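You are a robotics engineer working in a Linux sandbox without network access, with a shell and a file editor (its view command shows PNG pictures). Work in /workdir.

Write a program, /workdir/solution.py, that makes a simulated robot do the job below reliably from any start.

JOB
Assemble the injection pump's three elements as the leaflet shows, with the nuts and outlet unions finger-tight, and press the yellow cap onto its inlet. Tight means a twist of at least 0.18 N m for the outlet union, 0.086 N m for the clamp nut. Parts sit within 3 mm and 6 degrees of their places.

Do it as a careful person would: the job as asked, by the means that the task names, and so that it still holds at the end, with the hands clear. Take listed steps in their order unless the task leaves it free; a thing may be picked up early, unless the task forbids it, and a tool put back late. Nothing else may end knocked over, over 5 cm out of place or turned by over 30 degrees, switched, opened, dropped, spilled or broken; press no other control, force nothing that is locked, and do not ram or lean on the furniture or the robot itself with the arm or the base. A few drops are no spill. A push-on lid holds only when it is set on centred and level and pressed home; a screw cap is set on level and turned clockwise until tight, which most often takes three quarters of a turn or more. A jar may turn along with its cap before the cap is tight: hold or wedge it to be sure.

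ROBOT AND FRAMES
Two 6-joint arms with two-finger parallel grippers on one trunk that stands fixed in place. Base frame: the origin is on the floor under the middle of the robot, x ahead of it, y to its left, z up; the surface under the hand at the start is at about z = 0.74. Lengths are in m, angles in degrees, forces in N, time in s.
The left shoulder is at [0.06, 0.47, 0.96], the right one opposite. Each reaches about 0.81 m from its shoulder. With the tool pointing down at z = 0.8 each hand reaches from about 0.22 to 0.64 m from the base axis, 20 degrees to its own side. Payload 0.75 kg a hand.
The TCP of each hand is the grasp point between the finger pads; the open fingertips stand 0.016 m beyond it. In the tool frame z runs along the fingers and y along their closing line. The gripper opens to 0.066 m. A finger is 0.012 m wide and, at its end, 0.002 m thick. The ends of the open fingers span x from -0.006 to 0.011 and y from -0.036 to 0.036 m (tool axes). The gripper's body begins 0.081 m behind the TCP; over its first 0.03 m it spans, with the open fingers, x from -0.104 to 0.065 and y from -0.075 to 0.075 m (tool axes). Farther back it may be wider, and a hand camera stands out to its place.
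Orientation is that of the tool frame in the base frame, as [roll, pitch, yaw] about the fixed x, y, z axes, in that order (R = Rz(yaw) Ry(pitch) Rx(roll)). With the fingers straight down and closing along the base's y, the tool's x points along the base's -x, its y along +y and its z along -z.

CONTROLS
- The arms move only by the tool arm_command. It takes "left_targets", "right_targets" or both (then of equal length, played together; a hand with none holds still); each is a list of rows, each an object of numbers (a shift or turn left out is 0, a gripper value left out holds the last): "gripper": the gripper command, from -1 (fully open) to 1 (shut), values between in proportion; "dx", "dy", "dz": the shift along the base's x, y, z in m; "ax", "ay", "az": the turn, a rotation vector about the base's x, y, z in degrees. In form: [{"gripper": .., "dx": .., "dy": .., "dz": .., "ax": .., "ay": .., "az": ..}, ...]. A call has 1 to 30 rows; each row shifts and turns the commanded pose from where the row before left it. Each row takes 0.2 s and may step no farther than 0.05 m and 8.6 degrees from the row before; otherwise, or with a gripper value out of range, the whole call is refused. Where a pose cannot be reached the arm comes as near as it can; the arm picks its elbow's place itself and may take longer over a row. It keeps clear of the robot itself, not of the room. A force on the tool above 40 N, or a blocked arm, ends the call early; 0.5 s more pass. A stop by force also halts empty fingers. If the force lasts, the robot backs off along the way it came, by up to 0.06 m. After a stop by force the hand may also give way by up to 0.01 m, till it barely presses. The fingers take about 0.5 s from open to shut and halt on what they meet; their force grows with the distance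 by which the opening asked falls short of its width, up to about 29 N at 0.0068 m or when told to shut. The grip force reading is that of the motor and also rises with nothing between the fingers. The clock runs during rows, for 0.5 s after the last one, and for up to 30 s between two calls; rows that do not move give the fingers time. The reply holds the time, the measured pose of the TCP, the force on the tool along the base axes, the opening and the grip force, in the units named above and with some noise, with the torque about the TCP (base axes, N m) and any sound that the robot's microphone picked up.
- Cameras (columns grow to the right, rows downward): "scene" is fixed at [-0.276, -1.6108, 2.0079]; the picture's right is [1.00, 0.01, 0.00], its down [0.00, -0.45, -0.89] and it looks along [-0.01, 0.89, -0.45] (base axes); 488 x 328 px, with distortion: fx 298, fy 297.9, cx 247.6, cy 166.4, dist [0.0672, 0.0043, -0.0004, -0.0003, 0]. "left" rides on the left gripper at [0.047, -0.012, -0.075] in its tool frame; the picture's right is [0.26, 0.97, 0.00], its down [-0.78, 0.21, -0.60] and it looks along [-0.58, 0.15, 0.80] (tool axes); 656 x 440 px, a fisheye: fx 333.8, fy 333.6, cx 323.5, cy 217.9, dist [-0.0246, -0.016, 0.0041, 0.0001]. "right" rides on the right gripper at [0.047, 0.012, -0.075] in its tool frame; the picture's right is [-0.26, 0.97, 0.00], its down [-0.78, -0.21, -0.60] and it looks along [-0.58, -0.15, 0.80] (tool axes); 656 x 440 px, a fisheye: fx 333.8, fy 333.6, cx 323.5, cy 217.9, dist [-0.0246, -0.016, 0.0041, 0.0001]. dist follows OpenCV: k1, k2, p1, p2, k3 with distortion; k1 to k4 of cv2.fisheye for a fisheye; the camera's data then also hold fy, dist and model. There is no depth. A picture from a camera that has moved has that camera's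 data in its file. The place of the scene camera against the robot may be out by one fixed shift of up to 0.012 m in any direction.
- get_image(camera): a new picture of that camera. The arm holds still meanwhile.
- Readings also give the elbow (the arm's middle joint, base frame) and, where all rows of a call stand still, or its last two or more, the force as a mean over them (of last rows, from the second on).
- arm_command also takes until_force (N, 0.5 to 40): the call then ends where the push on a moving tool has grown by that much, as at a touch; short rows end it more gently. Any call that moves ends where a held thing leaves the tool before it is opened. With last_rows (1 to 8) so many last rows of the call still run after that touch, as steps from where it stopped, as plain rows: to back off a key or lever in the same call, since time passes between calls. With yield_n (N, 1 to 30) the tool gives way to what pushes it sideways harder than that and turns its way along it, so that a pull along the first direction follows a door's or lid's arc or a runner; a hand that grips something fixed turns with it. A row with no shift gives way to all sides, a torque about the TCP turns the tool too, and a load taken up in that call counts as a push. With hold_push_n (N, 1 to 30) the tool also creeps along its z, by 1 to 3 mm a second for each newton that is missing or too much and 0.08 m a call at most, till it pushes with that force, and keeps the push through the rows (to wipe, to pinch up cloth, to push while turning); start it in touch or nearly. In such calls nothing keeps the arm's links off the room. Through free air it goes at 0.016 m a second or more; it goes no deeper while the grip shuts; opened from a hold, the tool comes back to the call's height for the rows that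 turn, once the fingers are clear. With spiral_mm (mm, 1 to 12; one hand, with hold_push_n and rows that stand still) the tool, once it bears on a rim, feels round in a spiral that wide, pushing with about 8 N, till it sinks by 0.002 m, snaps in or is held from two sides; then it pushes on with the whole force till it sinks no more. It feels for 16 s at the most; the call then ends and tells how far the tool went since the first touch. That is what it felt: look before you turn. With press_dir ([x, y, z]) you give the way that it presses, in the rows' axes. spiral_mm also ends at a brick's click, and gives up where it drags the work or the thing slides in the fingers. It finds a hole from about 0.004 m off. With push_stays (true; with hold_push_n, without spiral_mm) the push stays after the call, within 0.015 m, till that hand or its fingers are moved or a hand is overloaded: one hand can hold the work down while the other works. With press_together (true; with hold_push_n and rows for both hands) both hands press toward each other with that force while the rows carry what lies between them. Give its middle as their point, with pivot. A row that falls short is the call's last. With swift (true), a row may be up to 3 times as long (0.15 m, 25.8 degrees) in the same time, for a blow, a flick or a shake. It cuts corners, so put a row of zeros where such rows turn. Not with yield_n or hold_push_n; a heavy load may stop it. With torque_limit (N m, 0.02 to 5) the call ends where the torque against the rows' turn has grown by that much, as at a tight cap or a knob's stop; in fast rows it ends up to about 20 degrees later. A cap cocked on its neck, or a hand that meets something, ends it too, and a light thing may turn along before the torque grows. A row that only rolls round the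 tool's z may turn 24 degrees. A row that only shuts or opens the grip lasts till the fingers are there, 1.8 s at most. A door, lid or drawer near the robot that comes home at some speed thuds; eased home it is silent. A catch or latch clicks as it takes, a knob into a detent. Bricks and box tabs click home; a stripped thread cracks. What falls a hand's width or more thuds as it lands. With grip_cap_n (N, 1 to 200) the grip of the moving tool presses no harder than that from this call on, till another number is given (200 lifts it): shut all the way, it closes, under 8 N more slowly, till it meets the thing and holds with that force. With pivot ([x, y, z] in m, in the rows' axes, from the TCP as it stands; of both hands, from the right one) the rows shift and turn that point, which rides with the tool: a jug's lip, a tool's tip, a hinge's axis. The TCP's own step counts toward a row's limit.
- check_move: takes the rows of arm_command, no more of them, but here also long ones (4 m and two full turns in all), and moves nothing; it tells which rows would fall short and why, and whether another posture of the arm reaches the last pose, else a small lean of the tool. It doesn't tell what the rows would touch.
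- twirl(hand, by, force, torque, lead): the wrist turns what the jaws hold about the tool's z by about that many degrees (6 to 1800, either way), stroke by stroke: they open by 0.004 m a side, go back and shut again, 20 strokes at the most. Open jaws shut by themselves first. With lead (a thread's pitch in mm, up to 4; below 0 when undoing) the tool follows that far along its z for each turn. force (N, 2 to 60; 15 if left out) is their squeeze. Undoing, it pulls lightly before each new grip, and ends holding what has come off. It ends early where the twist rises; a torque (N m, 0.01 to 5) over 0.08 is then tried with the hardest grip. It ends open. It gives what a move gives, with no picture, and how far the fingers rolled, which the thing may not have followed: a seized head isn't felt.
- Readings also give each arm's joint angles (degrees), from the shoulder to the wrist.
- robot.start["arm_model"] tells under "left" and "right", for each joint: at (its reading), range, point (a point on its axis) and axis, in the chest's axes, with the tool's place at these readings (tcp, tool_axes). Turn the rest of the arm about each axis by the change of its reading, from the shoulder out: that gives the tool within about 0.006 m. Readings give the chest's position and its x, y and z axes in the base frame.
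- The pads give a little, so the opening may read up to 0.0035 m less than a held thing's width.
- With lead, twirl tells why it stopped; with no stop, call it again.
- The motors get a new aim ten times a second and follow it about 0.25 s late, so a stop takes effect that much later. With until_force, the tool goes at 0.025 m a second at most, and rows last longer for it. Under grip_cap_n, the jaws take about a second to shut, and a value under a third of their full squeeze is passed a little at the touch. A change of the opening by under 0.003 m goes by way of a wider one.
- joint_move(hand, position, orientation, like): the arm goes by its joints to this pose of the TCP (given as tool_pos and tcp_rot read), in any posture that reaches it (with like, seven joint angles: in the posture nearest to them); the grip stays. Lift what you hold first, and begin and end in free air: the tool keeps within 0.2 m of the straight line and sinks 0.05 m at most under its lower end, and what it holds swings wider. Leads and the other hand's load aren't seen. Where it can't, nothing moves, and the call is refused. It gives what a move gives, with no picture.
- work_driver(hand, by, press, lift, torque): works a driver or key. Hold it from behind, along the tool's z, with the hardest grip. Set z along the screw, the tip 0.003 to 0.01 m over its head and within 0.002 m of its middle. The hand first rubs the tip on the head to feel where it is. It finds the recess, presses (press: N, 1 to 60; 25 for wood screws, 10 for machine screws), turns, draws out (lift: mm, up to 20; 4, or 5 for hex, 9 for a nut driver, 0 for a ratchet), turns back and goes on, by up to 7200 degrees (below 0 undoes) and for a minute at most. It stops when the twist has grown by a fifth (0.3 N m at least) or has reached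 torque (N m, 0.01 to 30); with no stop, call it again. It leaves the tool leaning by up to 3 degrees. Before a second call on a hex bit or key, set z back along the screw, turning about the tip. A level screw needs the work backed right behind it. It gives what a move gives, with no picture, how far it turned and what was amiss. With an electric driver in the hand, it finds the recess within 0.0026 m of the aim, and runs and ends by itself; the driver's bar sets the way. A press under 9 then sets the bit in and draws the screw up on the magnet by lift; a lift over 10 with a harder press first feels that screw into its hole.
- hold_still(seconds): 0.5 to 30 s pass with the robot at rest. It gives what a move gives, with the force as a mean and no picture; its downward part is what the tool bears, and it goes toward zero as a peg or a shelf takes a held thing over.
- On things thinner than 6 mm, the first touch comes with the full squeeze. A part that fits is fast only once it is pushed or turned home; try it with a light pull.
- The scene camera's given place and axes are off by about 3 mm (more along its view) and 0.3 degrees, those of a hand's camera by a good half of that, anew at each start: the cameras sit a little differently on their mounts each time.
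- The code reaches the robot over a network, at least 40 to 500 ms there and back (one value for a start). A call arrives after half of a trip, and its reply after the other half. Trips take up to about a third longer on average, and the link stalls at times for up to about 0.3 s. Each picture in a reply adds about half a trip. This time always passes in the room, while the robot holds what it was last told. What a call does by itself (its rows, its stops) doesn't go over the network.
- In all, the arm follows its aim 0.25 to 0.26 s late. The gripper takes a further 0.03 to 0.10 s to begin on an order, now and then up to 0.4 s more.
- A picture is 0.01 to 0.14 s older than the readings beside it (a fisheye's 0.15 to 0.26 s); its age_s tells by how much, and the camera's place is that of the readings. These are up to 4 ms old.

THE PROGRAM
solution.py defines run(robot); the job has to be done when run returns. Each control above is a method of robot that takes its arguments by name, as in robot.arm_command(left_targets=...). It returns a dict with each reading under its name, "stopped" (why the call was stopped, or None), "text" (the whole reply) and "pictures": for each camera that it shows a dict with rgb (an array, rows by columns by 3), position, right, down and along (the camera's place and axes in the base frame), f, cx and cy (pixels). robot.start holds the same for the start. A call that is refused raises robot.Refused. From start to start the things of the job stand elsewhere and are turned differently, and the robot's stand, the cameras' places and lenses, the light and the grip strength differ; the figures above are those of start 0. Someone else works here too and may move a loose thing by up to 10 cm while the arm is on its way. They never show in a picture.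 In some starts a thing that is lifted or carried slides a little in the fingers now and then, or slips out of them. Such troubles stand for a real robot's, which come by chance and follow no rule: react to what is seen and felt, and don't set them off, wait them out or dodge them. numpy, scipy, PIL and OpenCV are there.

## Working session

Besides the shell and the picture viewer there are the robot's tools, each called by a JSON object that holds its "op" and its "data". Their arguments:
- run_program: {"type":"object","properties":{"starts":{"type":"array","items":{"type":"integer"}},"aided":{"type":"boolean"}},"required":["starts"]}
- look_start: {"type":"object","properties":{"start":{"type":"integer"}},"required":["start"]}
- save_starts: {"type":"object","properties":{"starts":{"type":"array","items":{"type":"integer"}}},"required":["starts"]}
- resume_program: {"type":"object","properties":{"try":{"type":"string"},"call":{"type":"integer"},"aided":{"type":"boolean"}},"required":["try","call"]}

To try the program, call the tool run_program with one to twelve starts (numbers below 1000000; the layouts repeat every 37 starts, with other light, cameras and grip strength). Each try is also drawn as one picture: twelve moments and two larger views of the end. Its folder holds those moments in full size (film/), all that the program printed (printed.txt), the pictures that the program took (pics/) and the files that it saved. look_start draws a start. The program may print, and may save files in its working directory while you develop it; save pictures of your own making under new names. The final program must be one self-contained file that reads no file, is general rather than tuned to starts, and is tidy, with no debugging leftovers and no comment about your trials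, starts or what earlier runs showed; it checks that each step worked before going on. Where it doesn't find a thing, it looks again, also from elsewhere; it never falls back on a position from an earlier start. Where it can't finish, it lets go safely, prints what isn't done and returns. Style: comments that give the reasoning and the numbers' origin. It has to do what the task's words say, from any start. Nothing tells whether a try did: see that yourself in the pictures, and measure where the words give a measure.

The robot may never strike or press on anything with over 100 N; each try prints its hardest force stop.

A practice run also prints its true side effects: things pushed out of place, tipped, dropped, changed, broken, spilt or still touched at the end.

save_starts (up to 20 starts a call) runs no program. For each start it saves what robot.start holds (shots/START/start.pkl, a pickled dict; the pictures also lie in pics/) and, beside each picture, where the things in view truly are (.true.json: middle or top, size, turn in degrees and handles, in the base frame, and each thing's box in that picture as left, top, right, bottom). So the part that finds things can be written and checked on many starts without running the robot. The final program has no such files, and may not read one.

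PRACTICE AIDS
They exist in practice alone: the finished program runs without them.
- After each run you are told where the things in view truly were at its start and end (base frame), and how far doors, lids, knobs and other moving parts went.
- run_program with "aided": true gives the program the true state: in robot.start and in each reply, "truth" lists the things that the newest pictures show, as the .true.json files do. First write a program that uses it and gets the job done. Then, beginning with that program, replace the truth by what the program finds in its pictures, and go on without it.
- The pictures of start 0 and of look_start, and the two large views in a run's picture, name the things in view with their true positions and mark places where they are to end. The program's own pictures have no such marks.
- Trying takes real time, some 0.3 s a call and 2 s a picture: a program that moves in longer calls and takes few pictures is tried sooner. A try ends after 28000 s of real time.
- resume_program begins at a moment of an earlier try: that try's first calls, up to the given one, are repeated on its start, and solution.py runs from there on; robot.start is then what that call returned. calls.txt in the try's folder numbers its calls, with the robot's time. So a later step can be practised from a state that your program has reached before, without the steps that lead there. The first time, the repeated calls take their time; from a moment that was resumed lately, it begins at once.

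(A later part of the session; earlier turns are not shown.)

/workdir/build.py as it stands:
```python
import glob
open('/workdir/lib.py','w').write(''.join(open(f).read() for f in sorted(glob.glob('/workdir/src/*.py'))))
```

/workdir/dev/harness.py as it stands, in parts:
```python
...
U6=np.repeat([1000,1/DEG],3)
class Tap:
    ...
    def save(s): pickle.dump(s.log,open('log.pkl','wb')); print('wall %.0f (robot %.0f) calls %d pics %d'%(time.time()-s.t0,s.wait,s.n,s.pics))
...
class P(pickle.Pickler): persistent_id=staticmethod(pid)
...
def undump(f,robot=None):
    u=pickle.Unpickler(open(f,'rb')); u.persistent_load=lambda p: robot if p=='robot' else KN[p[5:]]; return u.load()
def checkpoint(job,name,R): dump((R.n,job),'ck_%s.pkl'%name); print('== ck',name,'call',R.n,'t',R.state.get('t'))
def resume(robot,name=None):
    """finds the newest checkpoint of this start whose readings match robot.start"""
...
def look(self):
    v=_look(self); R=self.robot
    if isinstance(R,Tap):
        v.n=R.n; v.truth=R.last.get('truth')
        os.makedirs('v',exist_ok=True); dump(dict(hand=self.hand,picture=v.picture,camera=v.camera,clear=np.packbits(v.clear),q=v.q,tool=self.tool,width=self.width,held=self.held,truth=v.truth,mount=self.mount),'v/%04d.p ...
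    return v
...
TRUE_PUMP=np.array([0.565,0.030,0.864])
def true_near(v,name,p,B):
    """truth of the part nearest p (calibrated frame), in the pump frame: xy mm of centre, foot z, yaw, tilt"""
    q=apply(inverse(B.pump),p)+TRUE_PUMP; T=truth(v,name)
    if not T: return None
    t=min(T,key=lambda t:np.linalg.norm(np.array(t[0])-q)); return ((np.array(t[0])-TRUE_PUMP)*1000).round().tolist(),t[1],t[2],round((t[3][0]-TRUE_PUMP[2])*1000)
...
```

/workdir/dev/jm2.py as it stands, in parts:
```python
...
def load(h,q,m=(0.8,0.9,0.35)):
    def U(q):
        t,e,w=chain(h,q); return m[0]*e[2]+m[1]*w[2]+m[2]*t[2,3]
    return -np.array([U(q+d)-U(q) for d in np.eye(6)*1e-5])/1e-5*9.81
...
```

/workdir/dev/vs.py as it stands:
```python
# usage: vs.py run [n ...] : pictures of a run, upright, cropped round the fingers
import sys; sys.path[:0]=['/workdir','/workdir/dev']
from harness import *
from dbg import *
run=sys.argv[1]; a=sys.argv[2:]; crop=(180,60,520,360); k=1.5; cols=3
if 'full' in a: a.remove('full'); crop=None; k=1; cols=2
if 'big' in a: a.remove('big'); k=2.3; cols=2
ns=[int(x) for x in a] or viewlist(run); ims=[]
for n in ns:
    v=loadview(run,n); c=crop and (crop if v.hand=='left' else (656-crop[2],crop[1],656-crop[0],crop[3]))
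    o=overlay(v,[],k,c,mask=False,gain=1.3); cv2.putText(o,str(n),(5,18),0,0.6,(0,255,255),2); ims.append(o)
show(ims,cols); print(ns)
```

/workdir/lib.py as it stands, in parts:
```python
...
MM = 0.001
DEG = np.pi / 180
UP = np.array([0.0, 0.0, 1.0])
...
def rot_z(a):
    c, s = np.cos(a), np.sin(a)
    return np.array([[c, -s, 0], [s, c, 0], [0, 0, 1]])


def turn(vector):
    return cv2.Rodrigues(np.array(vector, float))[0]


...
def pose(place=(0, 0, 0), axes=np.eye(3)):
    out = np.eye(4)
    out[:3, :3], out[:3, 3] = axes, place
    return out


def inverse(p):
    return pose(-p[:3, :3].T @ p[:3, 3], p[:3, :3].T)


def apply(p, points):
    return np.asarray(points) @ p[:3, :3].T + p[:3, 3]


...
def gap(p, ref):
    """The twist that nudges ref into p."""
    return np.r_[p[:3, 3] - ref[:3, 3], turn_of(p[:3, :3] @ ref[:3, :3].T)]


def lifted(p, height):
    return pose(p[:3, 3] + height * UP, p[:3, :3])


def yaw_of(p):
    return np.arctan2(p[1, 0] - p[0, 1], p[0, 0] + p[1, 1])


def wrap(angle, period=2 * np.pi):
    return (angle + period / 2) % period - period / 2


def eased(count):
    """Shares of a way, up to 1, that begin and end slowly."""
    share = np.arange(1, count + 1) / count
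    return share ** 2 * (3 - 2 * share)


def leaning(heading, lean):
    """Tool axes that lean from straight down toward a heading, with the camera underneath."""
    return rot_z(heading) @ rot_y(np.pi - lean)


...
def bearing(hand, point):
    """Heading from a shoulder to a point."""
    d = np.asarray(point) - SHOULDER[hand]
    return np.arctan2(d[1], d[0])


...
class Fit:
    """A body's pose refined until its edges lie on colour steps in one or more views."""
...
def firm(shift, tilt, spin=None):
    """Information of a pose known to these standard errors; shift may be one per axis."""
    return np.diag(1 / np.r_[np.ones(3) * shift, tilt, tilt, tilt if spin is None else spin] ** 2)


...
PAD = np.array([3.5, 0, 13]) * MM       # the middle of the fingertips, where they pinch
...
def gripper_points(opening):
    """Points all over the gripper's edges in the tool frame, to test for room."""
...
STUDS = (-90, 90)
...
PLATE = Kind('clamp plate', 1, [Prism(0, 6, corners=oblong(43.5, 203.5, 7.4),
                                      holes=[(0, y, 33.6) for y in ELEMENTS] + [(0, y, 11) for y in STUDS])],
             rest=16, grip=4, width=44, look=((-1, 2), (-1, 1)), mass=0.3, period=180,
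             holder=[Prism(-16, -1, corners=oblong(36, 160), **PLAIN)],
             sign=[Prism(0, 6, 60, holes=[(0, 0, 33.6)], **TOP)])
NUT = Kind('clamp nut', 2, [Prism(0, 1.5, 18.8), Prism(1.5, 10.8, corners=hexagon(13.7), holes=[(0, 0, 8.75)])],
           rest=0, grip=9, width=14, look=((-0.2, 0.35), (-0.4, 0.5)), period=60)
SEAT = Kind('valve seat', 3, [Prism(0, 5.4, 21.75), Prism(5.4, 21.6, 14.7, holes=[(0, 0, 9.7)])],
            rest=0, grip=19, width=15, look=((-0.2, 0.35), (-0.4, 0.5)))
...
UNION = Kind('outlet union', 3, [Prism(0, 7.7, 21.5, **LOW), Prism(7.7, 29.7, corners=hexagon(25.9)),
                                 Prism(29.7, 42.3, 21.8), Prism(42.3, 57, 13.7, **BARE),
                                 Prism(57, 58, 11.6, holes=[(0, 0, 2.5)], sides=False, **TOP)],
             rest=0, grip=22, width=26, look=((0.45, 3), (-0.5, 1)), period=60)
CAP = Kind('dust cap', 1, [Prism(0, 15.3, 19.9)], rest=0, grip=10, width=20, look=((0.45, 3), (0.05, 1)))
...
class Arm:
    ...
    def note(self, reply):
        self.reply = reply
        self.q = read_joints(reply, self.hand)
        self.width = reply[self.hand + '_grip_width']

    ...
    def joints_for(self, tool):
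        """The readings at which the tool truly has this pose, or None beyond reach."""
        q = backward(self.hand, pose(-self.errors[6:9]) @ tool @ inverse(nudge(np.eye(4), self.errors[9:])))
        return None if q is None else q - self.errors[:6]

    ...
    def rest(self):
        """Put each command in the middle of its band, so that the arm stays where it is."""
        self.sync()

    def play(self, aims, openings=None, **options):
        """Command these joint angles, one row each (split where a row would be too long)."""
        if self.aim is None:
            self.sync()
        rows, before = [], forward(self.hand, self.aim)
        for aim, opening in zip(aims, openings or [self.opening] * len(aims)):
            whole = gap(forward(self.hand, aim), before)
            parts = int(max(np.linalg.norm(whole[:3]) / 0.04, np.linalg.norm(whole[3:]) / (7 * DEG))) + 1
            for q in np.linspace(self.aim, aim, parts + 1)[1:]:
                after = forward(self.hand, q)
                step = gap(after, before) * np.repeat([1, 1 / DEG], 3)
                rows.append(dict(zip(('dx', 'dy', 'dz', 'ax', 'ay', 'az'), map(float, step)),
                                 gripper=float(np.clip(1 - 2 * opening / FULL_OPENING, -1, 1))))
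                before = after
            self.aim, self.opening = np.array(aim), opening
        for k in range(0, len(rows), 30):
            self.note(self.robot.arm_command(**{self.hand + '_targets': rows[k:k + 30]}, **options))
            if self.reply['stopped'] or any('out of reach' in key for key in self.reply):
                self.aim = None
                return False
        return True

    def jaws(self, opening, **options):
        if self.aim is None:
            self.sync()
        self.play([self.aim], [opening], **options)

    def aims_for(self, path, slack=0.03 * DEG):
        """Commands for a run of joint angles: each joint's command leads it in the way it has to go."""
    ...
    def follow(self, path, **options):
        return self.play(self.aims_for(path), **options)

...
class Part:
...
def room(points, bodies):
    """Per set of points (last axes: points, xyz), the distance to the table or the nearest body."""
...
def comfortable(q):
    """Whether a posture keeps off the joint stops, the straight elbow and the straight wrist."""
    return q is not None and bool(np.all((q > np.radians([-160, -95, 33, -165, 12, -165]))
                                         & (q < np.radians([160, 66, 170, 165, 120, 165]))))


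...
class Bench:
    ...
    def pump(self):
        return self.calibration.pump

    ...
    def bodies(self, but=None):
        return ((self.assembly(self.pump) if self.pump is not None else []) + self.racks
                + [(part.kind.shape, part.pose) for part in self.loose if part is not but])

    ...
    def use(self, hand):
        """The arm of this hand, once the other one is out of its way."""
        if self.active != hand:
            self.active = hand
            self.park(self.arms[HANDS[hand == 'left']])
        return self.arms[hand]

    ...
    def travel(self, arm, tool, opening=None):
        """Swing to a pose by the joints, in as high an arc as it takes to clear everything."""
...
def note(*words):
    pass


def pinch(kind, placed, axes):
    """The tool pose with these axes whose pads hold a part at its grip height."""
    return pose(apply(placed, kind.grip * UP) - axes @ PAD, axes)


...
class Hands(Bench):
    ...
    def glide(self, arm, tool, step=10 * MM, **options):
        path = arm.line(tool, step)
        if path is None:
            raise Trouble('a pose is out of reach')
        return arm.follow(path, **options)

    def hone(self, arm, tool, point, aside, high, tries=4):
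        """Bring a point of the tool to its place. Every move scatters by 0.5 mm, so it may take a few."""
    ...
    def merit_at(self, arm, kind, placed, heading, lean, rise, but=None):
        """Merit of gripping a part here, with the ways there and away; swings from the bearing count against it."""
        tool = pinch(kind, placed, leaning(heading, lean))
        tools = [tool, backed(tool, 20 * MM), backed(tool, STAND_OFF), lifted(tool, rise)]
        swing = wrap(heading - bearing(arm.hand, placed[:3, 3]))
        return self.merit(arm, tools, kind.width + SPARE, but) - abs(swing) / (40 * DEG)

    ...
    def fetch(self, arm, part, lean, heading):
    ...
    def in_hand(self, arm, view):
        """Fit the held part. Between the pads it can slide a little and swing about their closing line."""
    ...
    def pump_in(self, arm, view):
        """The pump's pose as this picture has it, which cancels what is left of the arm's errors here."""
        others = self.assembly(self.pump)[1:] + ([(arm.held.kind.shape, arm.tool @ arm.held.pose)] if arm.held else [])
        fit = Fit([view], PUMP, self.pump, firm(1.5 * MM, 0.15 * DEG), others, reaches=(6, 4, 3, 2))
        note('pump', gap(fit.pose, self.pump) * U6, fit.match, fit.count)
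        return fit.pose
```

View /workdir/pics/m1.png

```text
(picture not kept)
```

```bash
cd /workdir
python3 - <<'E'
import pickle,numpy as np
L=pickle.load(open('runs/025_start0/log.pkl','rb'))
for n,name,k,r,t in L:
    if name!='play': print(n,name,'truth' in r and [(x['centre']) for x in r['truth'] if 'plate' in x['name']],round(t,1))
print([r for n,name,k,r,t in L if name=='arm_command'][-1].keys())
E
cat > dev/t23.py <<'E'
import sys; sys.path[:0]=['/workdir','/workdir/dev']
from harness import *
n,B=undump('runs/025_start0/ck_plate.pkl')
print([(p.kind.name,(p.pose[:3,3]*1000).round(),round(yaw_of(p.pose)/DEG)) for p in B.loose if p.kind in (NUT,UNION,CAP,SEAT)])
def scan(hand,K,y,z):
    arm=B.arms[hand]; home=B.pump@pose((0,y*MM,z*MM)); print(hand,K.name,y,'bearing %.0f'%(bearing(hand,home[:3,3])/DEG))
    for L in (20,25,30,35,40,45,50,55):
        ok=[]
        for h in range(-150,151,5):
            t=pinch(K,home,leaning(h*DEG,L*DEG)); q=arm.joints_for(t); q2=arm.joints_for(lifted(t,0.016))
            if comfortable(q) and comfortable(q2) and room(apply(t,gripper_points(round(K.width+0.009,3)))[None],B.bodies())[0]>3*MM: ok.append(h)
        print('  lean',L,ok and (ok[0],ok[-1],len(ok)*5-5))
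scan('right',NUT,-90,13); scan('left',NUT,90,13); scan('right',NUT,90,13); scan('left',NUT,-90,13)
B.built+=[Part(NUT,pose((0,y*MM,0.013))) for y in STUDS]
for hand,ys in (('right',(50,0,-50)),('left',(-50,0,50))):
  keep=list(B.built)
  for y in ys:
    scan(hand,UNION,y,17); B.built.append(Part(UNION,pose((0,y*MM,0.017))))
  B.built=keep
E
python3 dev/t23.py
```

```text
169 joint_move [[0.566, 0.025, 0.907]] 1.6
170 get_image [[0.566, 0.025, 0.907]] 2.7
171 joint_move [[0.566, 0.024, 0.906]] 2.2
172 arm_command [[0.564, 0.028, 0.898]] 3.2
173 arm_command [[0.564, 0.028, 0.899]] 1.8
174 arm_command [[0.566, 0.028, 0.898]] 1.9
175 arm_command [[0.566, 0.028, 0.899]] 1.8
176 arm_command [[0.566, 0.028, 0.899]] 1.4
177 joint_move [[0.566, 0.028, 0.9]] 1.3
178 get_image [[0.566, 0.028, 0.9]] 2.9
179 arm_command [[0.564, 0.029, 0.891]] 3.9
180 arm_command [[0.566, 0.03, 0.891]] 5.0
181 arm_command [[0.565, 0.03, 0.878]] 6.0
182 joint_move [[0.565, 0.03, 0.878]] 2.2
183 get_image [[0.565, 0.03, 0.878]] 2.9
184 arm_command [[0.565, 0.03, 0.873]] 1.9
185 arm_command [[0.565, 0.03, 0.873]] 1.8
186 joint_move [[0.565, 0.03, 0.873]] 0.9
187 get_image [[0.565, 0.03, 0.873]] 2.6
188 arm_command [[0.565, 0.03, 0.873]] 8.2
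189 arm_command [[0.565, 0.03, 0.873]] 4.1
dict_keys(['stopped', 't', 'left_tool_pos', 'left_tcp_rot', 'left_wrist_force', 'left_torque', 'left_grip_width', 'left_gripper_force', 'left_joint angles', 'left_elbow', 'right_tool_pos', 'right_tcp_rot', 'right_wrist_force', 'right_torque', 'right_grip_width', 'right_gripper_force', 'right_joint angles', 'right_elbow', "left joints allow a turn about the tool's z of", 'chest position', 'chest axes', 'truth'])
[('outlet union', array([ 591., -322.,  741.]), 22), ('outlet union', array([ 588., -213.,  740.]), 32), ('outlet union', array([ 688., -115.,  741.]), 39), ('dust cap', array([571., 467., 741.]), 0), ('valve seat', array([450., 126., 741.]), 0), ('valve seat', array([457., 298., 741.]), 0), ('valve seat', array([533., 264., 741.]), 0), ('clamp nut', array([ 559., -276.,  740.]), 46), ('clamp nut', array([ 445., -347.,  741.]), 45)]
right clamp nut -90 bearing 39
  lean 20 []
  lean 25 (25, 50, 25)
  lean 30 (5, 70, 65)
  lean 35 (0, 80, 80)
  lean 40 (-10, 85, 95)
  lean 45 (-10, 90, 100)
  lean 50 []
  lean 55 []
left clamp nut 90 bearing -34
  lean 20 (-85, 20, 105)
  lean 25 (-95, 25, 120)
  lean 30 (-100, 30, 130)
  lean 35 (-100, 35, 135)
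  lean 40 (-105, 35, 140)
  lean 45 (-105, 20, 125)
  lean 50 []
  lean 55 []
right clamp nut 90 bearing 50
  lean 20 []
  lean 25 []
  lean 30 []
  lean 35 []
  lean 40 []
  lean 45 []
  lean 50 []
  lean 55 []
left clamp nut -90 bearing -45
  lean 20 []
  lean 25 []
  lean 30 []
  lean 35 []
  lean 40 []
  lean 45 []
  lean 50 []
  lean 55 []
right outlet union 50 bearing 48
  lean 20 []
  lean 25 []
  lean 30 []
  lean 35 []
  lean 40 []
  lean 45 []
  lean 50 []
  lean 55 (40, 55, 15)
right outlet union 0 bearing 45
  lean 20 []
  lean 25 []
  lean 30 []
  lean 35 []
  lean 40 []
  lean 45 (30, 60, 30)
  lean 50 (20, 70, 50)
  lean 55 (15, 75, 60)
right outlet union -50 bearing 42
  lean 20 []
  lean 25 []
  lean 30 []
  lean 35 (25, 60, 35)
  lean 40 (10, 75, 65)
  lean 45 (5, 80, 75)
  lean 50 (0, 85, 85)
  lean 55 (-5, 90, 95)
left outlet union -50 bearing -43
  lean 20 []
  lean 25 []
  lean 30 []
  lean 35 []
  lean 40 (-65, -25, 40)
  lean 45 (-75, -15, 60)
  lean 50 (-80, -5, 75)
  lean 55 (-85, -5, 80)
left outlet union 0 bearing -40
  lean 20 []
  lean 25 []
  lean 30 (-65, -20, 45)
  lean 35 (-75, -5, 70)
  lean 40 (-85, 0, 85)
  lean 45 (-85, 5, 90)
  lean 50 (-90, 10, 100)
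  lean 55 (-95, 15, 95)
left outlet union 50 bearing -37
  lean 20 (-55, -20, 35)
  lean 25 (-75, 0, 75)
  lean 30 (-85, 10, 95)
  lean 35 (-90, 15, 105)
  lean 40 (-95, 20, 115)
  lean 45 (-95, 20, 115)
  lean 50 (-100, 20, 120)
  lean 55 (-100, 20, 100)
```

```bash
cd /workdir; cat >> dev/harness.py <<'E'
def live(arm,name,p,B):
    """live truth (from the last reply) of the part nearest p, in the pump frame"""
    class V: truth=arm.reply.get('truth')
    return true_near(V,name,p,B)
TRUE_PUMP[2]=0.863
E
cat > solution.py <<'E'
import sys; sys.path[:0]=['/workdir','/workdir/dev']
from harness import *
def run(robot):
    R,B,name=resume(robot); B.__class__=Hands
    try:
      for a in B.arms.values(): a.aim=None
      B.built[-1].pose=pose((0,0,0.007))
      arm=B.use('right'); K=NUT; home=pose((0,-0.09,0.013)); lean=40*DEG
      part=min((p for p in B.loose if p.kind is K),key=lambda p:p.pose[0,3])
      ahead=bearing('right',part.pose[:3,3]); first=ahead+wrap(yaw_of(part.pose)-ahead,K.period)
      m,pick=max((B.merit_at(arm,K,part.pose,first+k*K.period,lean,0.045,part),first+k*K.period) for k in (-2,-1,0,1,2)); note('pick',m,pick/DEG)
      B.fetch(arm,part,lean,pick)
      def at(P,h,heading):
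          tool=pose(axes=leaning(heading,lean)); foot=apply(P@home,h*UP)
          axis=(tool@arm.held.pose)[:3,2]; tool=pose(axes=turn(np.cross(axis,UP))@tool[:3,:3])
          return pose(foot-(tool@arm.held.pose)[:3,3],tool[:3,:3])
      H=68*DEG
      B.travel(arm,at(B.pump,0.045,H)); B.glide(arm,at(B.pump,0.024,H),7*MM)
      v=arm.look(); f=B.in_hand(arm,v); arm.held.pose=inverse(arm.tool)@f.pose; P=B.pump_in(arm,v)
      note('est foot',apply(inverse(P)@f.pose,0*UP)/MM,'true',true_near(v,'nut',f.pose[:3,3],B))
      B.P=P
      checkpoint(B,'nuthover',R)
    finally: R.save()
E
```

```text
(no output)
```

{"op": "resume_program", "data": {"try": "025_start0", "call": 189, "aided": true}}

```text
start 0: the program ran to its end; ended at 405 s after 14 calls; force stops 0; side effects: inject nut1 is still touched; picture: runs/026_start0/film.png
truly, at the start (base frame, m): flanged barrel middle [0.65, 0.363, 0.776], turned -90.0 degrees; valve seat middle [0.453, 0.29, 0.751], turned -72.0 degrees; delivery valve middle [0.495, 0.353, 0.759], turned -90.0 degrees; delivery spring middle [0.498, -0.182, 0.755], turned -103.0 degrees; flanged barrel middle [0.65, 0.305, 0.776], turned -90.0 degrees; valve seat middle [0.529, 0.255, 0.751], turned -97.0 degrees; delivery valve middle [0.495, 0.295, 0.759], turned -90.0 degrees; delivery spring middle [0.495, -0.239, 0.755], turned -89.0 degrees; flanged barrel middle [0.65, 0.247, 0.776], turned -90.0 degrees; valve seat middle [0.443, 0.117, 0.751], turned -79.0 degrees; delivery valve middle [0.495, 0.237, 0.759], turned -90.0 degrees; delivery spring middle [0.503, -0.289, 0.755], turned -84.0 degrees; clamp plate middle [0.65, -0.28, 0.759], turned -90.0 degrees; outlet union middle [0.676, -0.125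, 0.769], turned -80.0 degrees; outlet union middle [0.575, -0.222, 0.769], turned -90.0 degrees; outlet union middle [0.578, -0.331, 0.769], turned -101.0 degrees
truly, at the end (base frame, m): flanged barrel middle [0.565, 0.08, 0.858], turned -90.0 degrees; valve seat middle [0.453, 0.29, 0.751], turned -72.0 degrees; delivery spring middle [0.498, -0.182, 0.755], turned -103.0 degrees; flanged barrel middle [0.565, 0.03, 0.858], turned -90.0 degrees; valve seat middle [0.529, 0.255, 0.751], turned -97.0 degrees; delivery valve middle [0.495, 0.295, 0.759], turned -90.0 degrees; delivery spring middle [0.495, -0.239, 0.755], turned -89.0 degrees; flanged barrel middle [0.565, -0.02, 0.858], turned -90.0 degrees; valve seat middle [0.443, 0.117, 0.751], turned -79.0 degrees; delivery valve middle [0.495, 0.237, 0.759], turned -90.0 degrees; delivery spring middle [0.503, -0.289, 0.755], turned -84.0 degrees; clamp plate middle [0.565, 0.03, 0.873], turned -90.0 degrees; outlet union middle [0.676, -0.125, 0.769], turned -80.0 degrees; outlet union middle [0.575, -0.222, 0.769], turned -90.0 degrees; outlet union middle [0.578, -0.331, 0.769], turned -101.0 degrees; clamp nut middle [0.546, -0.285, 0.746], turned -73.0 degrees
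resumed from 025_start0/ck_plate.pkl 0.8
pick 4.17 -14.72
inspect [-0.5 0.9 0.  0.  0. -2.4] 0.78 153
hone [ 1.4 -0.2 -0.9]
hone [-0.2 -0.3 -1.2]
closed 0.0131 [-0.2 0.1 0.9 0.5 0.1 0. ]
lifted True 0.0131 [-1. -1.7 -1.5 -0.2 -0.1 -0.3]
in hand [ 0. -0.3 0.4 -0.6 0.6 -0.1] 0.64 165
pump [ 0.  0.1 0.2 -0.1 0.  0.1] 0.67 565
est foot [ 0. -92.5 37.4] true ([-19.0, -315.0, -117.0], -73.0, 0, -123)
== ck nuthover call 203 t 403.9
wall 60 (robot 59) calls 203 pics 2
```

```bash
cd /workdir; python3 dev/vs.py 026 big
```

```text
[193, 203]
```

View /workdir/pics/m1.png

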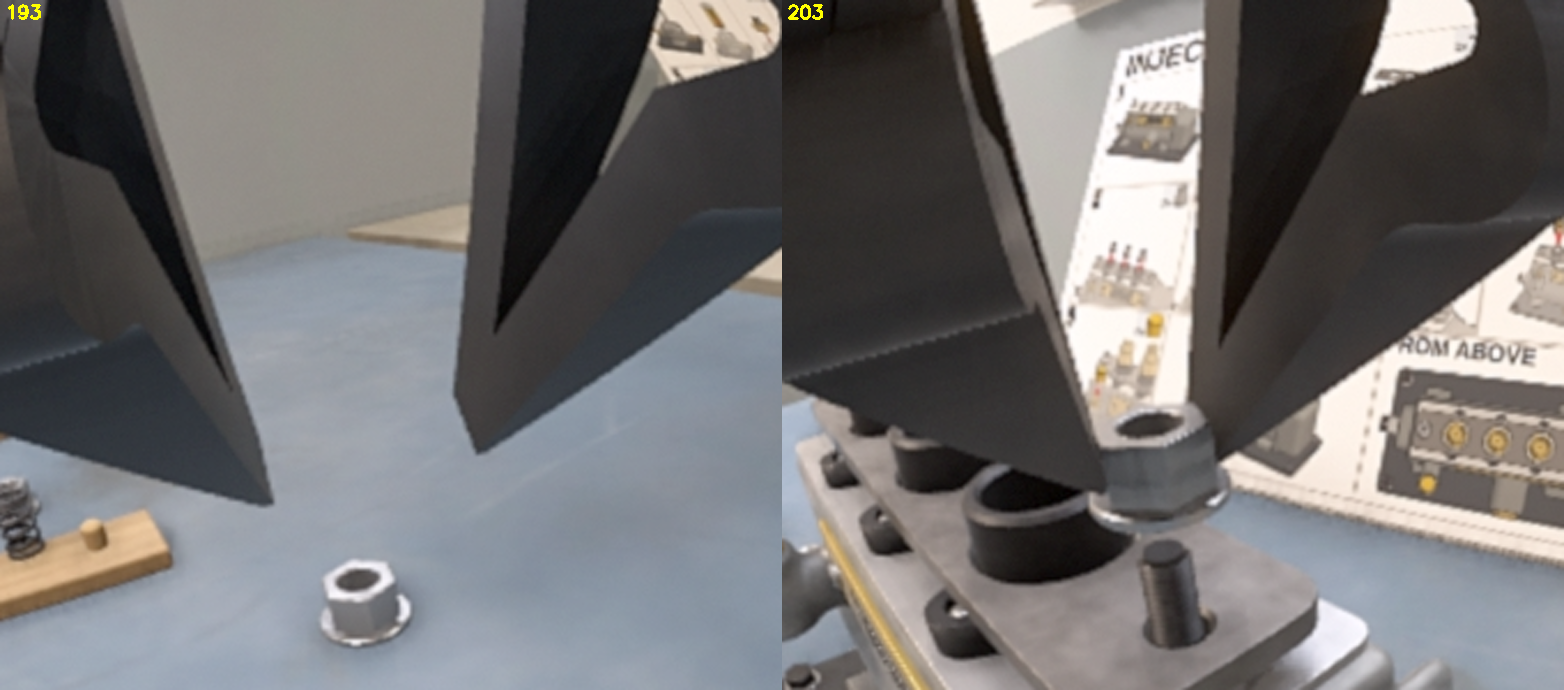

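```bash
cd /workdir; cat > solution.py <<'E'
import sys; sys.path[:0]=['/workdir','/workdir/dev']
from harness import *
def run(robot):
    R,B,name=resume(robot); B.__class__=Hands
    try:
      for a in B.arms.values(): a.aim=None
      arm=B.use('right'); K=NUT; home=pose((0,-0.09,0.013)); lean=40*DEG; P=B.P
      def at(h,heading):
          tool=pose(axes=leaning(heading,lean)); foot=apply(P@home,h*UP)
          axis=(tool@arm.held.pose)[:3,2]; tool=pose(axes=turn(np.cross(axis,UP))@tool[:3,:3])
          return pose(foot-(tool@arm.held.pose)[:3,3],tool[:3,:3])
      where=lambda: gap(inverse(P)@arm.tool@arm.held.pose,home)*U6
      H=68*DEG; foot=arm.held.pose[:3,3]
      B.glide(arm,at(0.020,H),3*MM); B.hone(arm,at(0.020,H),foot,0.6*MM,2*MM)
      for h in (14,9):
          ok=B.glide(arm,at(h*MM,H),1.5*MM); note('down',h,ok,where(),arm.reply['right_wrist_force'])
      v=arm.look(); f=B.in_hand(arm,v); note('seen',gap(inverse(P)@f.pose,home)*U6)
      for k in range(8):
          h=where()[2]*MM
          ok=arm.follow([arm.joints_for(at(h-3*MM,H-s*60*DEG)) for s in eased(12)]); note('turned',ok,where(),arm.width,arm.reply['right_torque'],[b for a,b in arm.reply.items() if 'sound' in a])
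          arm.rest(); arm.jaws(0.023); h=where()[2]*MM
          arm.follow([arm.joints_for(at(h,H-(1-s)*60*DEG)) for s in eased(12)])
          if k%2==0:
              v=arm.look(); e=arm.tool@arm.held.pose; f=Fit([v],K.shape,e,firm([1.5*MM,1.5*MM,3*MM],3*DEG,10*DEG),reaches=(8,5,3,2,2)); note('   seen',gap(inverse(P)@f.pose,home)*U6,f.match,true_near(v,'nut',e[:3,3],B))
          arm.jaws(0); note('   closed',where(),arm.width)
      checkpoint(B,'nutturn',R)
    finally: R.save()
E
```

```text
(no output)
```

{"op": "resume_program", "data": {"try": "026_start0", "call": 203, "aided": true}}

```text
start 0: the program ran to its end; ended at 516 s after 55 calls; force stops 0; side effects: inject nut1 is still touched; picture: runs/027_start0/film.png
truly, at the start (base frame, m): flanged barrel middle [0.65, 0.363, 0.776], turned -90.0 degrees; valve seat middle [0.453, 0.29, 0.751], turned -72.0 degrees; delivery valve middle [0.495, 0.353, 0.759], turned -90.0 degrees; delivery spring middle [0.498, -0.182, 0.755], turned -103.0 degrees; flanged barrel middle [0.65, 0.305, 0.776], turned -90.0 degrees; valve seat middle [0.529, 0.255, 0.751], turned -97.0 degrees; delivery valve middle [0.495, 0.295, 0.759], turned -90.0 degrees; delivery spring middle [0.495, -0.239, 0.755], turned -89.0 degrees; flanged barrel middle [0.65, 0.247, 0.776], turned -90.0 degrees; valve seat middle [0.443, 0.117, 0.751], turned -79.0 degrees; delivery valve middle [0.495, 0.237, 0.759], turned -90.0 degrees; delivery spring middle [0.503, -0.289, 0.755], turned -84.0 degrees; clamp plate middle [0.65, -0.28, 0.759], turned -90.0 degrees; outlet union middle [0.676, -0.125, 0.769], turned -80.0 degrees; outlet union middle [0.575, -0.222, 0.769], turned -90.0 degrees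; outlet union middle [0.578, -0.331, 0.769], turned -101.0 degrees
truly, at the end (base frame, m): flanged barrel middle [0.565, 0.08, 0.858], turned -90.0 degrees; valve seat middle [0.453, 0.29, 0.751], turned -72.0 degrees; delivery spring middle [0.498, -0.182, 0.755], turned -103.0 degrees; flanged barrel middle [0.565, 0.03, 0.858], turned -90.0 degrees; valve seat middle [0.529, 0.255, 0.751], turned -97.0 degrees; delivery valve middle [0.495, 0.295, 0.759], turned -90.0 degrees; delivery spring middle [0.495, -0.239, 0.755], turned -89.0 degrees; flanged barrel middle [0.565, -0.02, 0.858], turned -90.0 degrees; valve seat middle [0.443, 0.117, 0.751], turned -79.0 degrees; delivery valve middle [0.495, 0.237, 0.759], turned -90.0 degrees; delivery spring middle [0.503, -0.289, 0.755], turned -84.0 degrees; clamp plate middle [0.565, 0.03, 0.873], turned -90.0 degrees; outlet union middle [0.676, -0.125, 0.769], turned -80.0 degrees; outlet union middle [0.575, -0.222, 0.769], turned -90.0 degrees; outlet union middle [0.578, -0.331, 0.769], turned -101.0 degrees; clamp nut middle [0.546, -0.285, 0.746], turned -73.0 degrees
resumed from 026_start0/ck_nuthover.pkl 0.5
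hone [-1.1 0.7 -0.6]
hone [ 0. -0.2 -0.1]
down 14 True [ 0.3 -0.6 14.2 -0.4  0.1 127.5] [-0.6, -1.0, 2.9]
down 9 True [ -0.2  0.4 10.2 -0.2  0.2 127.6] [-5.2, -3.2, 2.3]
in hand [0. 0.3 0.1 0.1 0.2 0.1] 0.64 165
seen [ -0.3 -0.3  9.4  0.1  0.4 127.8]
turned True [ 0.9 -0.1 8.6 0.4 -0.2 67. ] 0.0131 [0.26, 0.01, 0.14] []
   seen [ 0.  -0.2  8.5 -0.1  0.3 127.8] 0.61 ([-19.0, -315.0, -117.0], -73.0, 0, -123)
   closed [ -0.4 -0.4  8.5 -0.5  0.3 127.6] 0.0132
turned True [ 0.3 -0.2 8.1 0.4 -0.3 67.2] 0.0132 [0.28, -0.09, 0.16] []
   closed [ -0.2 -0.3  8.  -0.1  0. 127.3] 0.0132
turned True [ 0.2 0.  7.9 0.4 -0.2 67.2] 0.0132 [0.28, -0.09, 0.14] []
   seen [ 0.  -0.3  8.  0.5 -0.3 126.9] 0.59 ([-19.0, -315.0, -117.0], -73.0, 0, -123)
   closed [ -0.3 -0.3  8.  -0.3  0.4 127.3] 0.0133
turned True [ 0.4 -0.1 7.8 0.4 -0.4 67.5] 0.0133 [0.24, -0.03, 0.13] []
   closed [ 0.1  0.3  7.9 -0.2  0. 127.5] 0.0133
turned True [ 0.9 -0.1 7.8 0.4 -0.4 67.1] 0.0133 [0.29, -0.1, 0.15] []
   seen [ -0.2  0.2  7.4  0.5 -1.1 124. ] 0.59 ([-19.0, -315.0, -117.0], -73.0, 0, -123)
   closed [ -0.3 -0.3  7.5 -0.4  0.3 127.7] 0.0132
turned True [ 0.3 -0.2 7.7 0.5 -0.3 67.2] 0.0132 [0.23, -0.11, 0.16] []
   closed [ 0.3  0.3  7.1 -0.3  0.1 127.5] 0.0130
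turned True [ 0.9 -0.1 7.  0.3 -0.3 67. ] 0.0130 [0.28, 0.01, 0.12] []
   seen [ -0.4 -0.5  7.  0.7  0.8 128.2] 0.64 ([-19.0, -315.0, -117.0], -73.0, 0, -123)
   closed [ -0.7 -1.2  6.9 -0.2  0.3 127.6] 0.0132
turned True [-0.5 -0.2 6.6 0.2 -0.1 67.2] 0.0132 [0.21, -0.08, 0.11] []
   closed [ 0.1  0.1  6.9  0.  0.2 127.3] 0.0131
== ck nutturn call 258 t 515.5
wall 210 (robot 208) calls 258 pics 5
```

```bash
cd /workdir; cat runs/027_start0/printed.txt | head -8; python3 dev/vs.py 027
```

```text
resumed from 026_start0/ck_nuthover.pkl 0.5
hone [-1.1 0.7 -0.6]
hone [ 0. -0.2 -0.1]
down 14 True [ 0.3 -0.6 14.2 -0.4  0.1 127.5] [-0.6, -1.0, 2.9]
down 9 True [ -0.2  0.4 10.2 -0.2  0.2 127.6] [-5.2, -3.2, 2.3]
in hand [0. 0.3 0.1 0.1 0.2 0.1] 0.64 165
seen [ -0.3 -0.3  9.4  0.1  0.4 127.8]
turned True [ 0.9 -0.1 8.6 0.4 -0.2 67. ] 0.0131 [0.26, 0.01, 0.14] []
[210, 216, 228, 240, 252]
```

View /workdir/pics/m1.png

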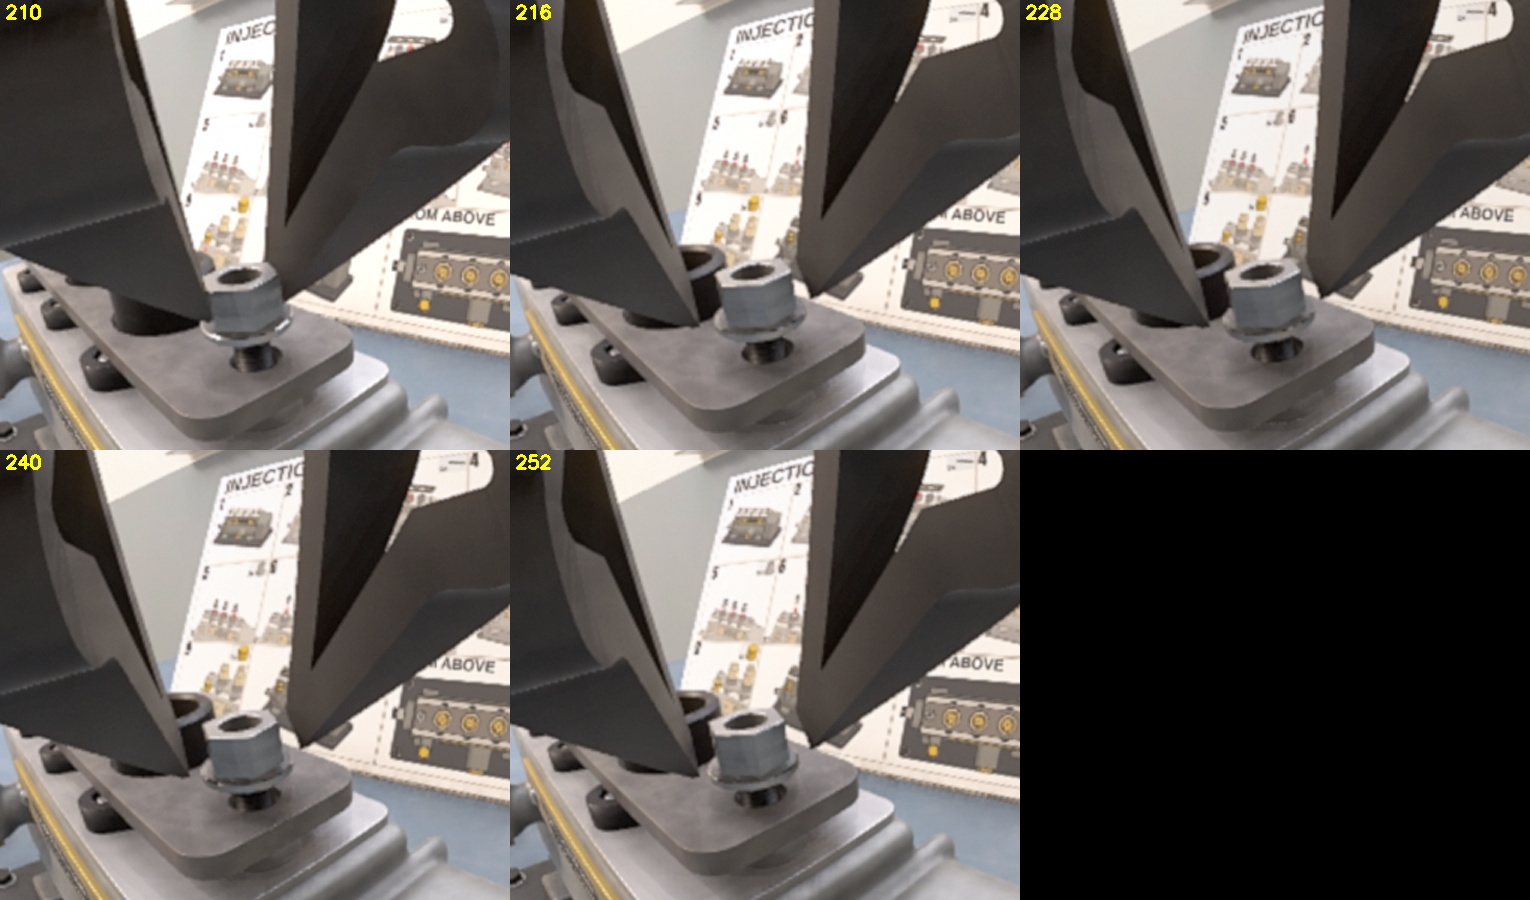

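```bash
cd /workdir
cat > solution.py <<'E'
import sys; sys.path[:0]=['/workdir','/workdir/dev']
from harness import *
def run(robot):
    R,B,name=resume(robot); B.__class__=Hands
    try:
      for a in B.arms.values(): a.aim=None
      arm=B.use('right'); K=NUT; home=pose((0,-0.09,0.013)); lean=40*DEG; P=B.P
      H=68*DEG; h=6.8*MM
      at=lambda h,heading: pinch(K,lifted(P@home,h),leaning(heading,lean))
      def where():
          t=arm.tool; return np.r_[(apply(inverse(P@home),apply(t,PAD))-K.grip*UP)/MM,np.arctan2(t[1,2],t[0,2])/DEG]
      share=np.cumsum([4,7.5,8.3,8.3,8.3,8.3,7.3,5,3])/60
      arm.follow([arm.joints_for(at(h,H-s*60*DEG)) for s in eased(12)]); h-=1.25*MM/6
      import lib
      for k in range(42):
          W=0.023
          rows=[(arm.q,W)]+[(arm.joints_for(at(h,H-(1-s)*60*DEG)),W) for s in share]
          rows+=[(rows[-1][0],W),(rows[-1][0],0)]+[(arm.joints_for(at(h-s*1.25*MM/6,H-s*60*DEG)),0) for s in share]
          aims=arm.aims_for([q for q,o in rows]); aims[0]=arm.aim if arm.aim is not None else aims[0]
          t=arm.reply['t']; ok=arm.play(aims,[o for q,o in rows]); h=max(h-1.25*MM/6,0)
          note(k,h/MM,ok,where(),arm.width/MM,arm.reply['right_torque'][2],arm.reply['right_gripper_force'],arm.reply['t']-t,[b for a,b in arm.reply.items() if 'sound' in a or 'hear' in a])
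          if k==22: checkpoint(B,'nutmid',R)
      arm.rest(); arm.jaws(0.023)
      v=arm.look(); e=P@home@pose(axes=rot_z(H)); f=Fit([v],K.shape,e,firm([1.5*MM,1.5*MM,3*MM],3*DEG,20*DEG),reaches=(8,5,3,2,2)); note('   seen',gap(inverse(P)@f.pose,home)*U6,f.match)
      checkpoint(B,'nuttight',R)
    finally: R.save()
E
sed -i 's/np.linalg.norm(whole\[3:\]) \/ (7 \* DEG))) + 1/np.linalg.norm(whole[3:]) \/ (8.55 * DEG))) + 1/' src/30_arm.py; python3 build.py; grep -n "8.55" lib.py
```

```text
678:            parts = int(max(np.linalg.norm(whole[:3]) / 0.04, np.linalg.norm(whole[3:]) / (8.55 * DEG))) + 1
```

{"op": "resume_program", "data": {"try": "027_start0", "call": 258, "aided": true}}

```text
start 0: the program ran to its end; ended at 821 s after 49 calls; force stops 0; side effects: none; picture: runs/028_start0/film.png
truly, at the start (base frame, m): flanged barrel middle [0.65, 0.363, 0.776], turned -90.0 degrees; valve seat middle [0.453, 0.29, 0.751], turned -72.0 degrees; delivery valve middle [0.495, 0.353, 0.759], turned -90.0 degrees; delivery spring middle [0.498, -0.182, 0.755], turned -103.0 degrees; flanged barrel middle [0.65, 0.305, 0.776], turned -90.0 degrees; valve seat middle [0.529, 0.255, 0.751], turned -97.0 degrees; delivery valve middle [0.495, 0.295, 0.759], turned -90.0 degrees; delivery spring middle [0.495, -0.239, 0.755], turned -89.0 degrees; flanged barrel middle [0.65, 0.247, 0.776], turned -90.0 degrees; valve seat middle [0.443, 0.117, 0.751], turned -79.0 degrees; delivery valve middle [0.495, 0.237, 0.759], turned -90.0 degrees; delivery spring middle [0.503, -0.289, 0.755], turned -84.0 degrees; clamp plate middle [0.65, -0.28, 0.759], turned -90.0 degrees; outlet union middle [0.676, -0.125, 0.769], turned -80.0 degrees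; outlet union middle [0.575, -0.222, 0.769], turned -90.0 degrees; outlet union middle [0.578, -0.331, 0.769], turned -101.0 degrees
truly, at the end (base frame, m): flanged barrel middle [0.565, 0.08, 0.858], turned -90.0 degrees; delivery spring middle [0.498, -0.182, 0.755], turned -103.0 degrees; flanged barrel middle [0.565, 0.03, 0.858], turned -90.0 degrees; delivery spring middle [0.495, -0.239, 0.755], turned -89.0 degrees; flanged barrel middle [0.565, -0.02, 0.858], turned -90.0 degrees; valve seat middle [0.443, 0.117, 0.751], turned -79.0 degrees; delivery spring middle [0.503, -0.289, 0.755], turned -84.0 degrees; clamp plate middle [0.566, 0.03, 0.873], turned -90.0 degrees; outlet union middle [0.676, -0.125, 0.769], turned -80.0 degrees; outlet union middle [0.575, -0.222, 0.769], turned -90.0 degrees; outlet union middle [0.578, -0.331, 0.769], turned -101.0 degrees; clamp nut middle [0.546, -0.285, 0.746], turned -73.0 degrees; clamp nut middle [0.565, -0.06, 0.881], turned -70.0 degrees; dust cap middle [0.569, 0.458, 0.748], turned -112.0 degrees; leaflet middle [0.849, 0.156, 0.873], turned -79.0 degrees
 -0.2 6.1 8.4] 13.10 0.12 29.10 7.40 []
4 5.55 True [-0.3 -0.3 5.8 8. ] 13.10 0.12 29.10 7.10 []
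5 5.34 True [-0.3 -0.2 5.7 8. ] 13.10 0.16 28.60 7.00 []
6 5.13 True [ 0.1 -0.1 5.6 7.9] 13.10 0.13 29.10 7.10 []
7 4.93 True [-0.2 -0.1 6.3 7.9] 13.10 0.12 29.40 7.00 []
8 4.72 True [ 0.4 -0.3 5.9 8.1] 13.10 0.13 29.30 7.10 []
9 4.51 True [ 0.9 -0.2 5.1 8.2] 13.10 0.16 28.40 7.20 []
10 4.30 True [ 1.1 -0.1 5.  8. ] 13.10 0.10 29.30 7.10 []
11 4.09 True [ 0.9 -0.1 4.9 8.1] 13.10 0.17 29.80 7.20 []
12 3.88 True [1.3 0. 5. 8. ] 13.10 0.11 28.90 7.10 []
13 3.68 True [ 1.1 -0.2 4.9 8.3] 13.10 0.15 29.10 7.10 []
14 3.47 True [ 1.8 -0.1 4.3 8. ] 13.10 0.11 29.20 7.00 []
15 3.26 True [ 2.6 -0.2 3.8 8. ] 13.10 0.10 29.00 7.10 []
16 3.05 True [1.6 0.2 4.8 7.7] 13.00 0.12 29.30 7.10 []
17 2.84 True [1.7 0.2 5. 8. ] 13.00 0.12 29.10 7.00 []
18 2.63 True [ 3.1 -0.2 4.8 7.8] 13.00 0.13 28.40 6.90 []
19 2.43 True [1.4 0. 4. 7.3] 13.10 0.10 29.10 7.10 []
20 2.22 True [2.9 0.1 4.6 7.6] 13.00 0.15 29.10 7.20 []
21 2.01 True [1.7 0.1 4.6 7. ] 13.00 0.12 29.20 7.10 []
22 1.80 True [2.5 0. 4.3 7.3] 13.00 0.13 28.90 7.10 []
== ck nutmid call 283 t 682.4
23 1.59 True [2.1 0. 4.3 7.3] 13.00 0.15 29.40 7.00 []
24 1.38 True [ 2.2 -0.1 4.4 7.5] 13.00 0.14 28.70 7.10 []
25 1.18 True [2.2 0. 4.1 6.8] 13.00 0.0700 29.00 6.90 []
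26 0.97 True [ 2.1 -0.2 3.9 7.5] 13.00 0.11 29.10 7.10 []
27 0.76 True [ 2.6 -0.1 3.7 7.3] 13.10 0.25 29.60 7.00 []
  STOP stopped in row 27 (right hand): the held thing left the tool; the commanded pose is now the measured one []
28 0.55 False [ 7.4 3.1 9.6 25.8] 0.0000 -0.0600 21.60 6.70 []
29 0.34 True [ 1.2 -0.1 1.3 8.7] 14.30 0.08 29.30 8.40 []
30 0.13 True [ 0.1 -0.2 1.  8.6] 14.40 0.13 29.60 7.10 []
31 0.0000 True [-0.1 -0.2 1.  8.4] 14.40 0.12 28.50 7.10 []
32 0.0000 True [-0.6 -0.2 1.3 8.4] 14.50 0.10 29.10 7.10 []
33 0.0000 True [-0.2 -0.2 1.1 8.3] 14.50 0.10 29.30 7.10 []
34 0.0000 True [-0.1 -0.1 1.  8.3] 14.50 0.16 28.90 7.10 []
35 0.0000 True [-1.4 -0.1 1.2 8.2] 14.40 0.13 28.90 6.90 []
36 0.0000 True [ 0. -0.1 1.3 8.2] 14.60 0.10 29.20 7.10 []
37 0.0000 True [-1.4 -0.2 1.9 8.5] 14.40 0.13 28.90 7.00 []
38 0.0000 True [-0.6 -0.1 2.4 8.1] 14.40 0.13 29.20 7.30 []
39 0.0000 True [-0.7 -0.3 1.8 7.9] 14.50 0.13 29.00 6.90 []
40 0.0000 True [-2.9 -0.5 1.8 8.2] 14.50 0.0500 29.30 6.90 []
41 0.0000 True [-2.1 -0.4 2.1 7.9] 14.50 0.13 28.80 7.10 []
   seen [ 1.5 -0.2 0.5 -1. -1.1 49.2] 0.66
== ck nuttight call 307 t 820.7
wall 464 (robot 462) calls 307 pics 1
```

```bash
cd /workdir; cat runs/028_start0/printed.txt | head -14; python3 dev/vs.py 028 big
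```

```text
resumed from 027_start0/ck_nutturn.pkl 0.3
0 6.38 True [-0.4 -0.1 6.7 8.3] 13.10 0.16 28.20 7.30 []
1 6.18 True [-0.8 -0.1 6.6 8.2] 13.10 0.13 29.10 7.00 []
2 5.97 True [-0.1 -0.1 6.3 8.3] 13.10 0.10 28.60 7.30 []
3 5.76 True [ 0.4 -0.2 6.1 8.4] 13.10 0.12 29.10 7.40 []
4 5.55 True [-0.3 -0.3 5.8 8. ] 13.10 0.12 29.10 7.10 []
5 5.34 True [-0.3 -0.2 5.7 8. ] 13.10 0.16 28.60 7.00 []
6 5.13 True [ 0.1 -0.1 5.6 7.9] 13.10 0.13 29.10 7.10 []
7 4.93 True [-0.2 -0.1 6.3 7.9] 13.10 0.12 29.40 7.00 []
8 4.72 True [ 0.4 -0.3 5.9 8.1] 13.10 0.13 29.30 7.10 []
9 4.51 True [ 0.9 -0.2 5.1 8.2] 13.10 0.16 28.40 7.20 []
10 4.30 True [ 1.1 -0.1 5.  8. ] 13.10 0.10 29.30 7.10 []
11 4.09 True [ 0.9 -0.1 4.9 8.1] 13.10 0.17 29.80 7.20 []
12 3.88 True [1.3 0. 5. 8. ] 13.10 0.11 28.90 7.10 []
[307]
```

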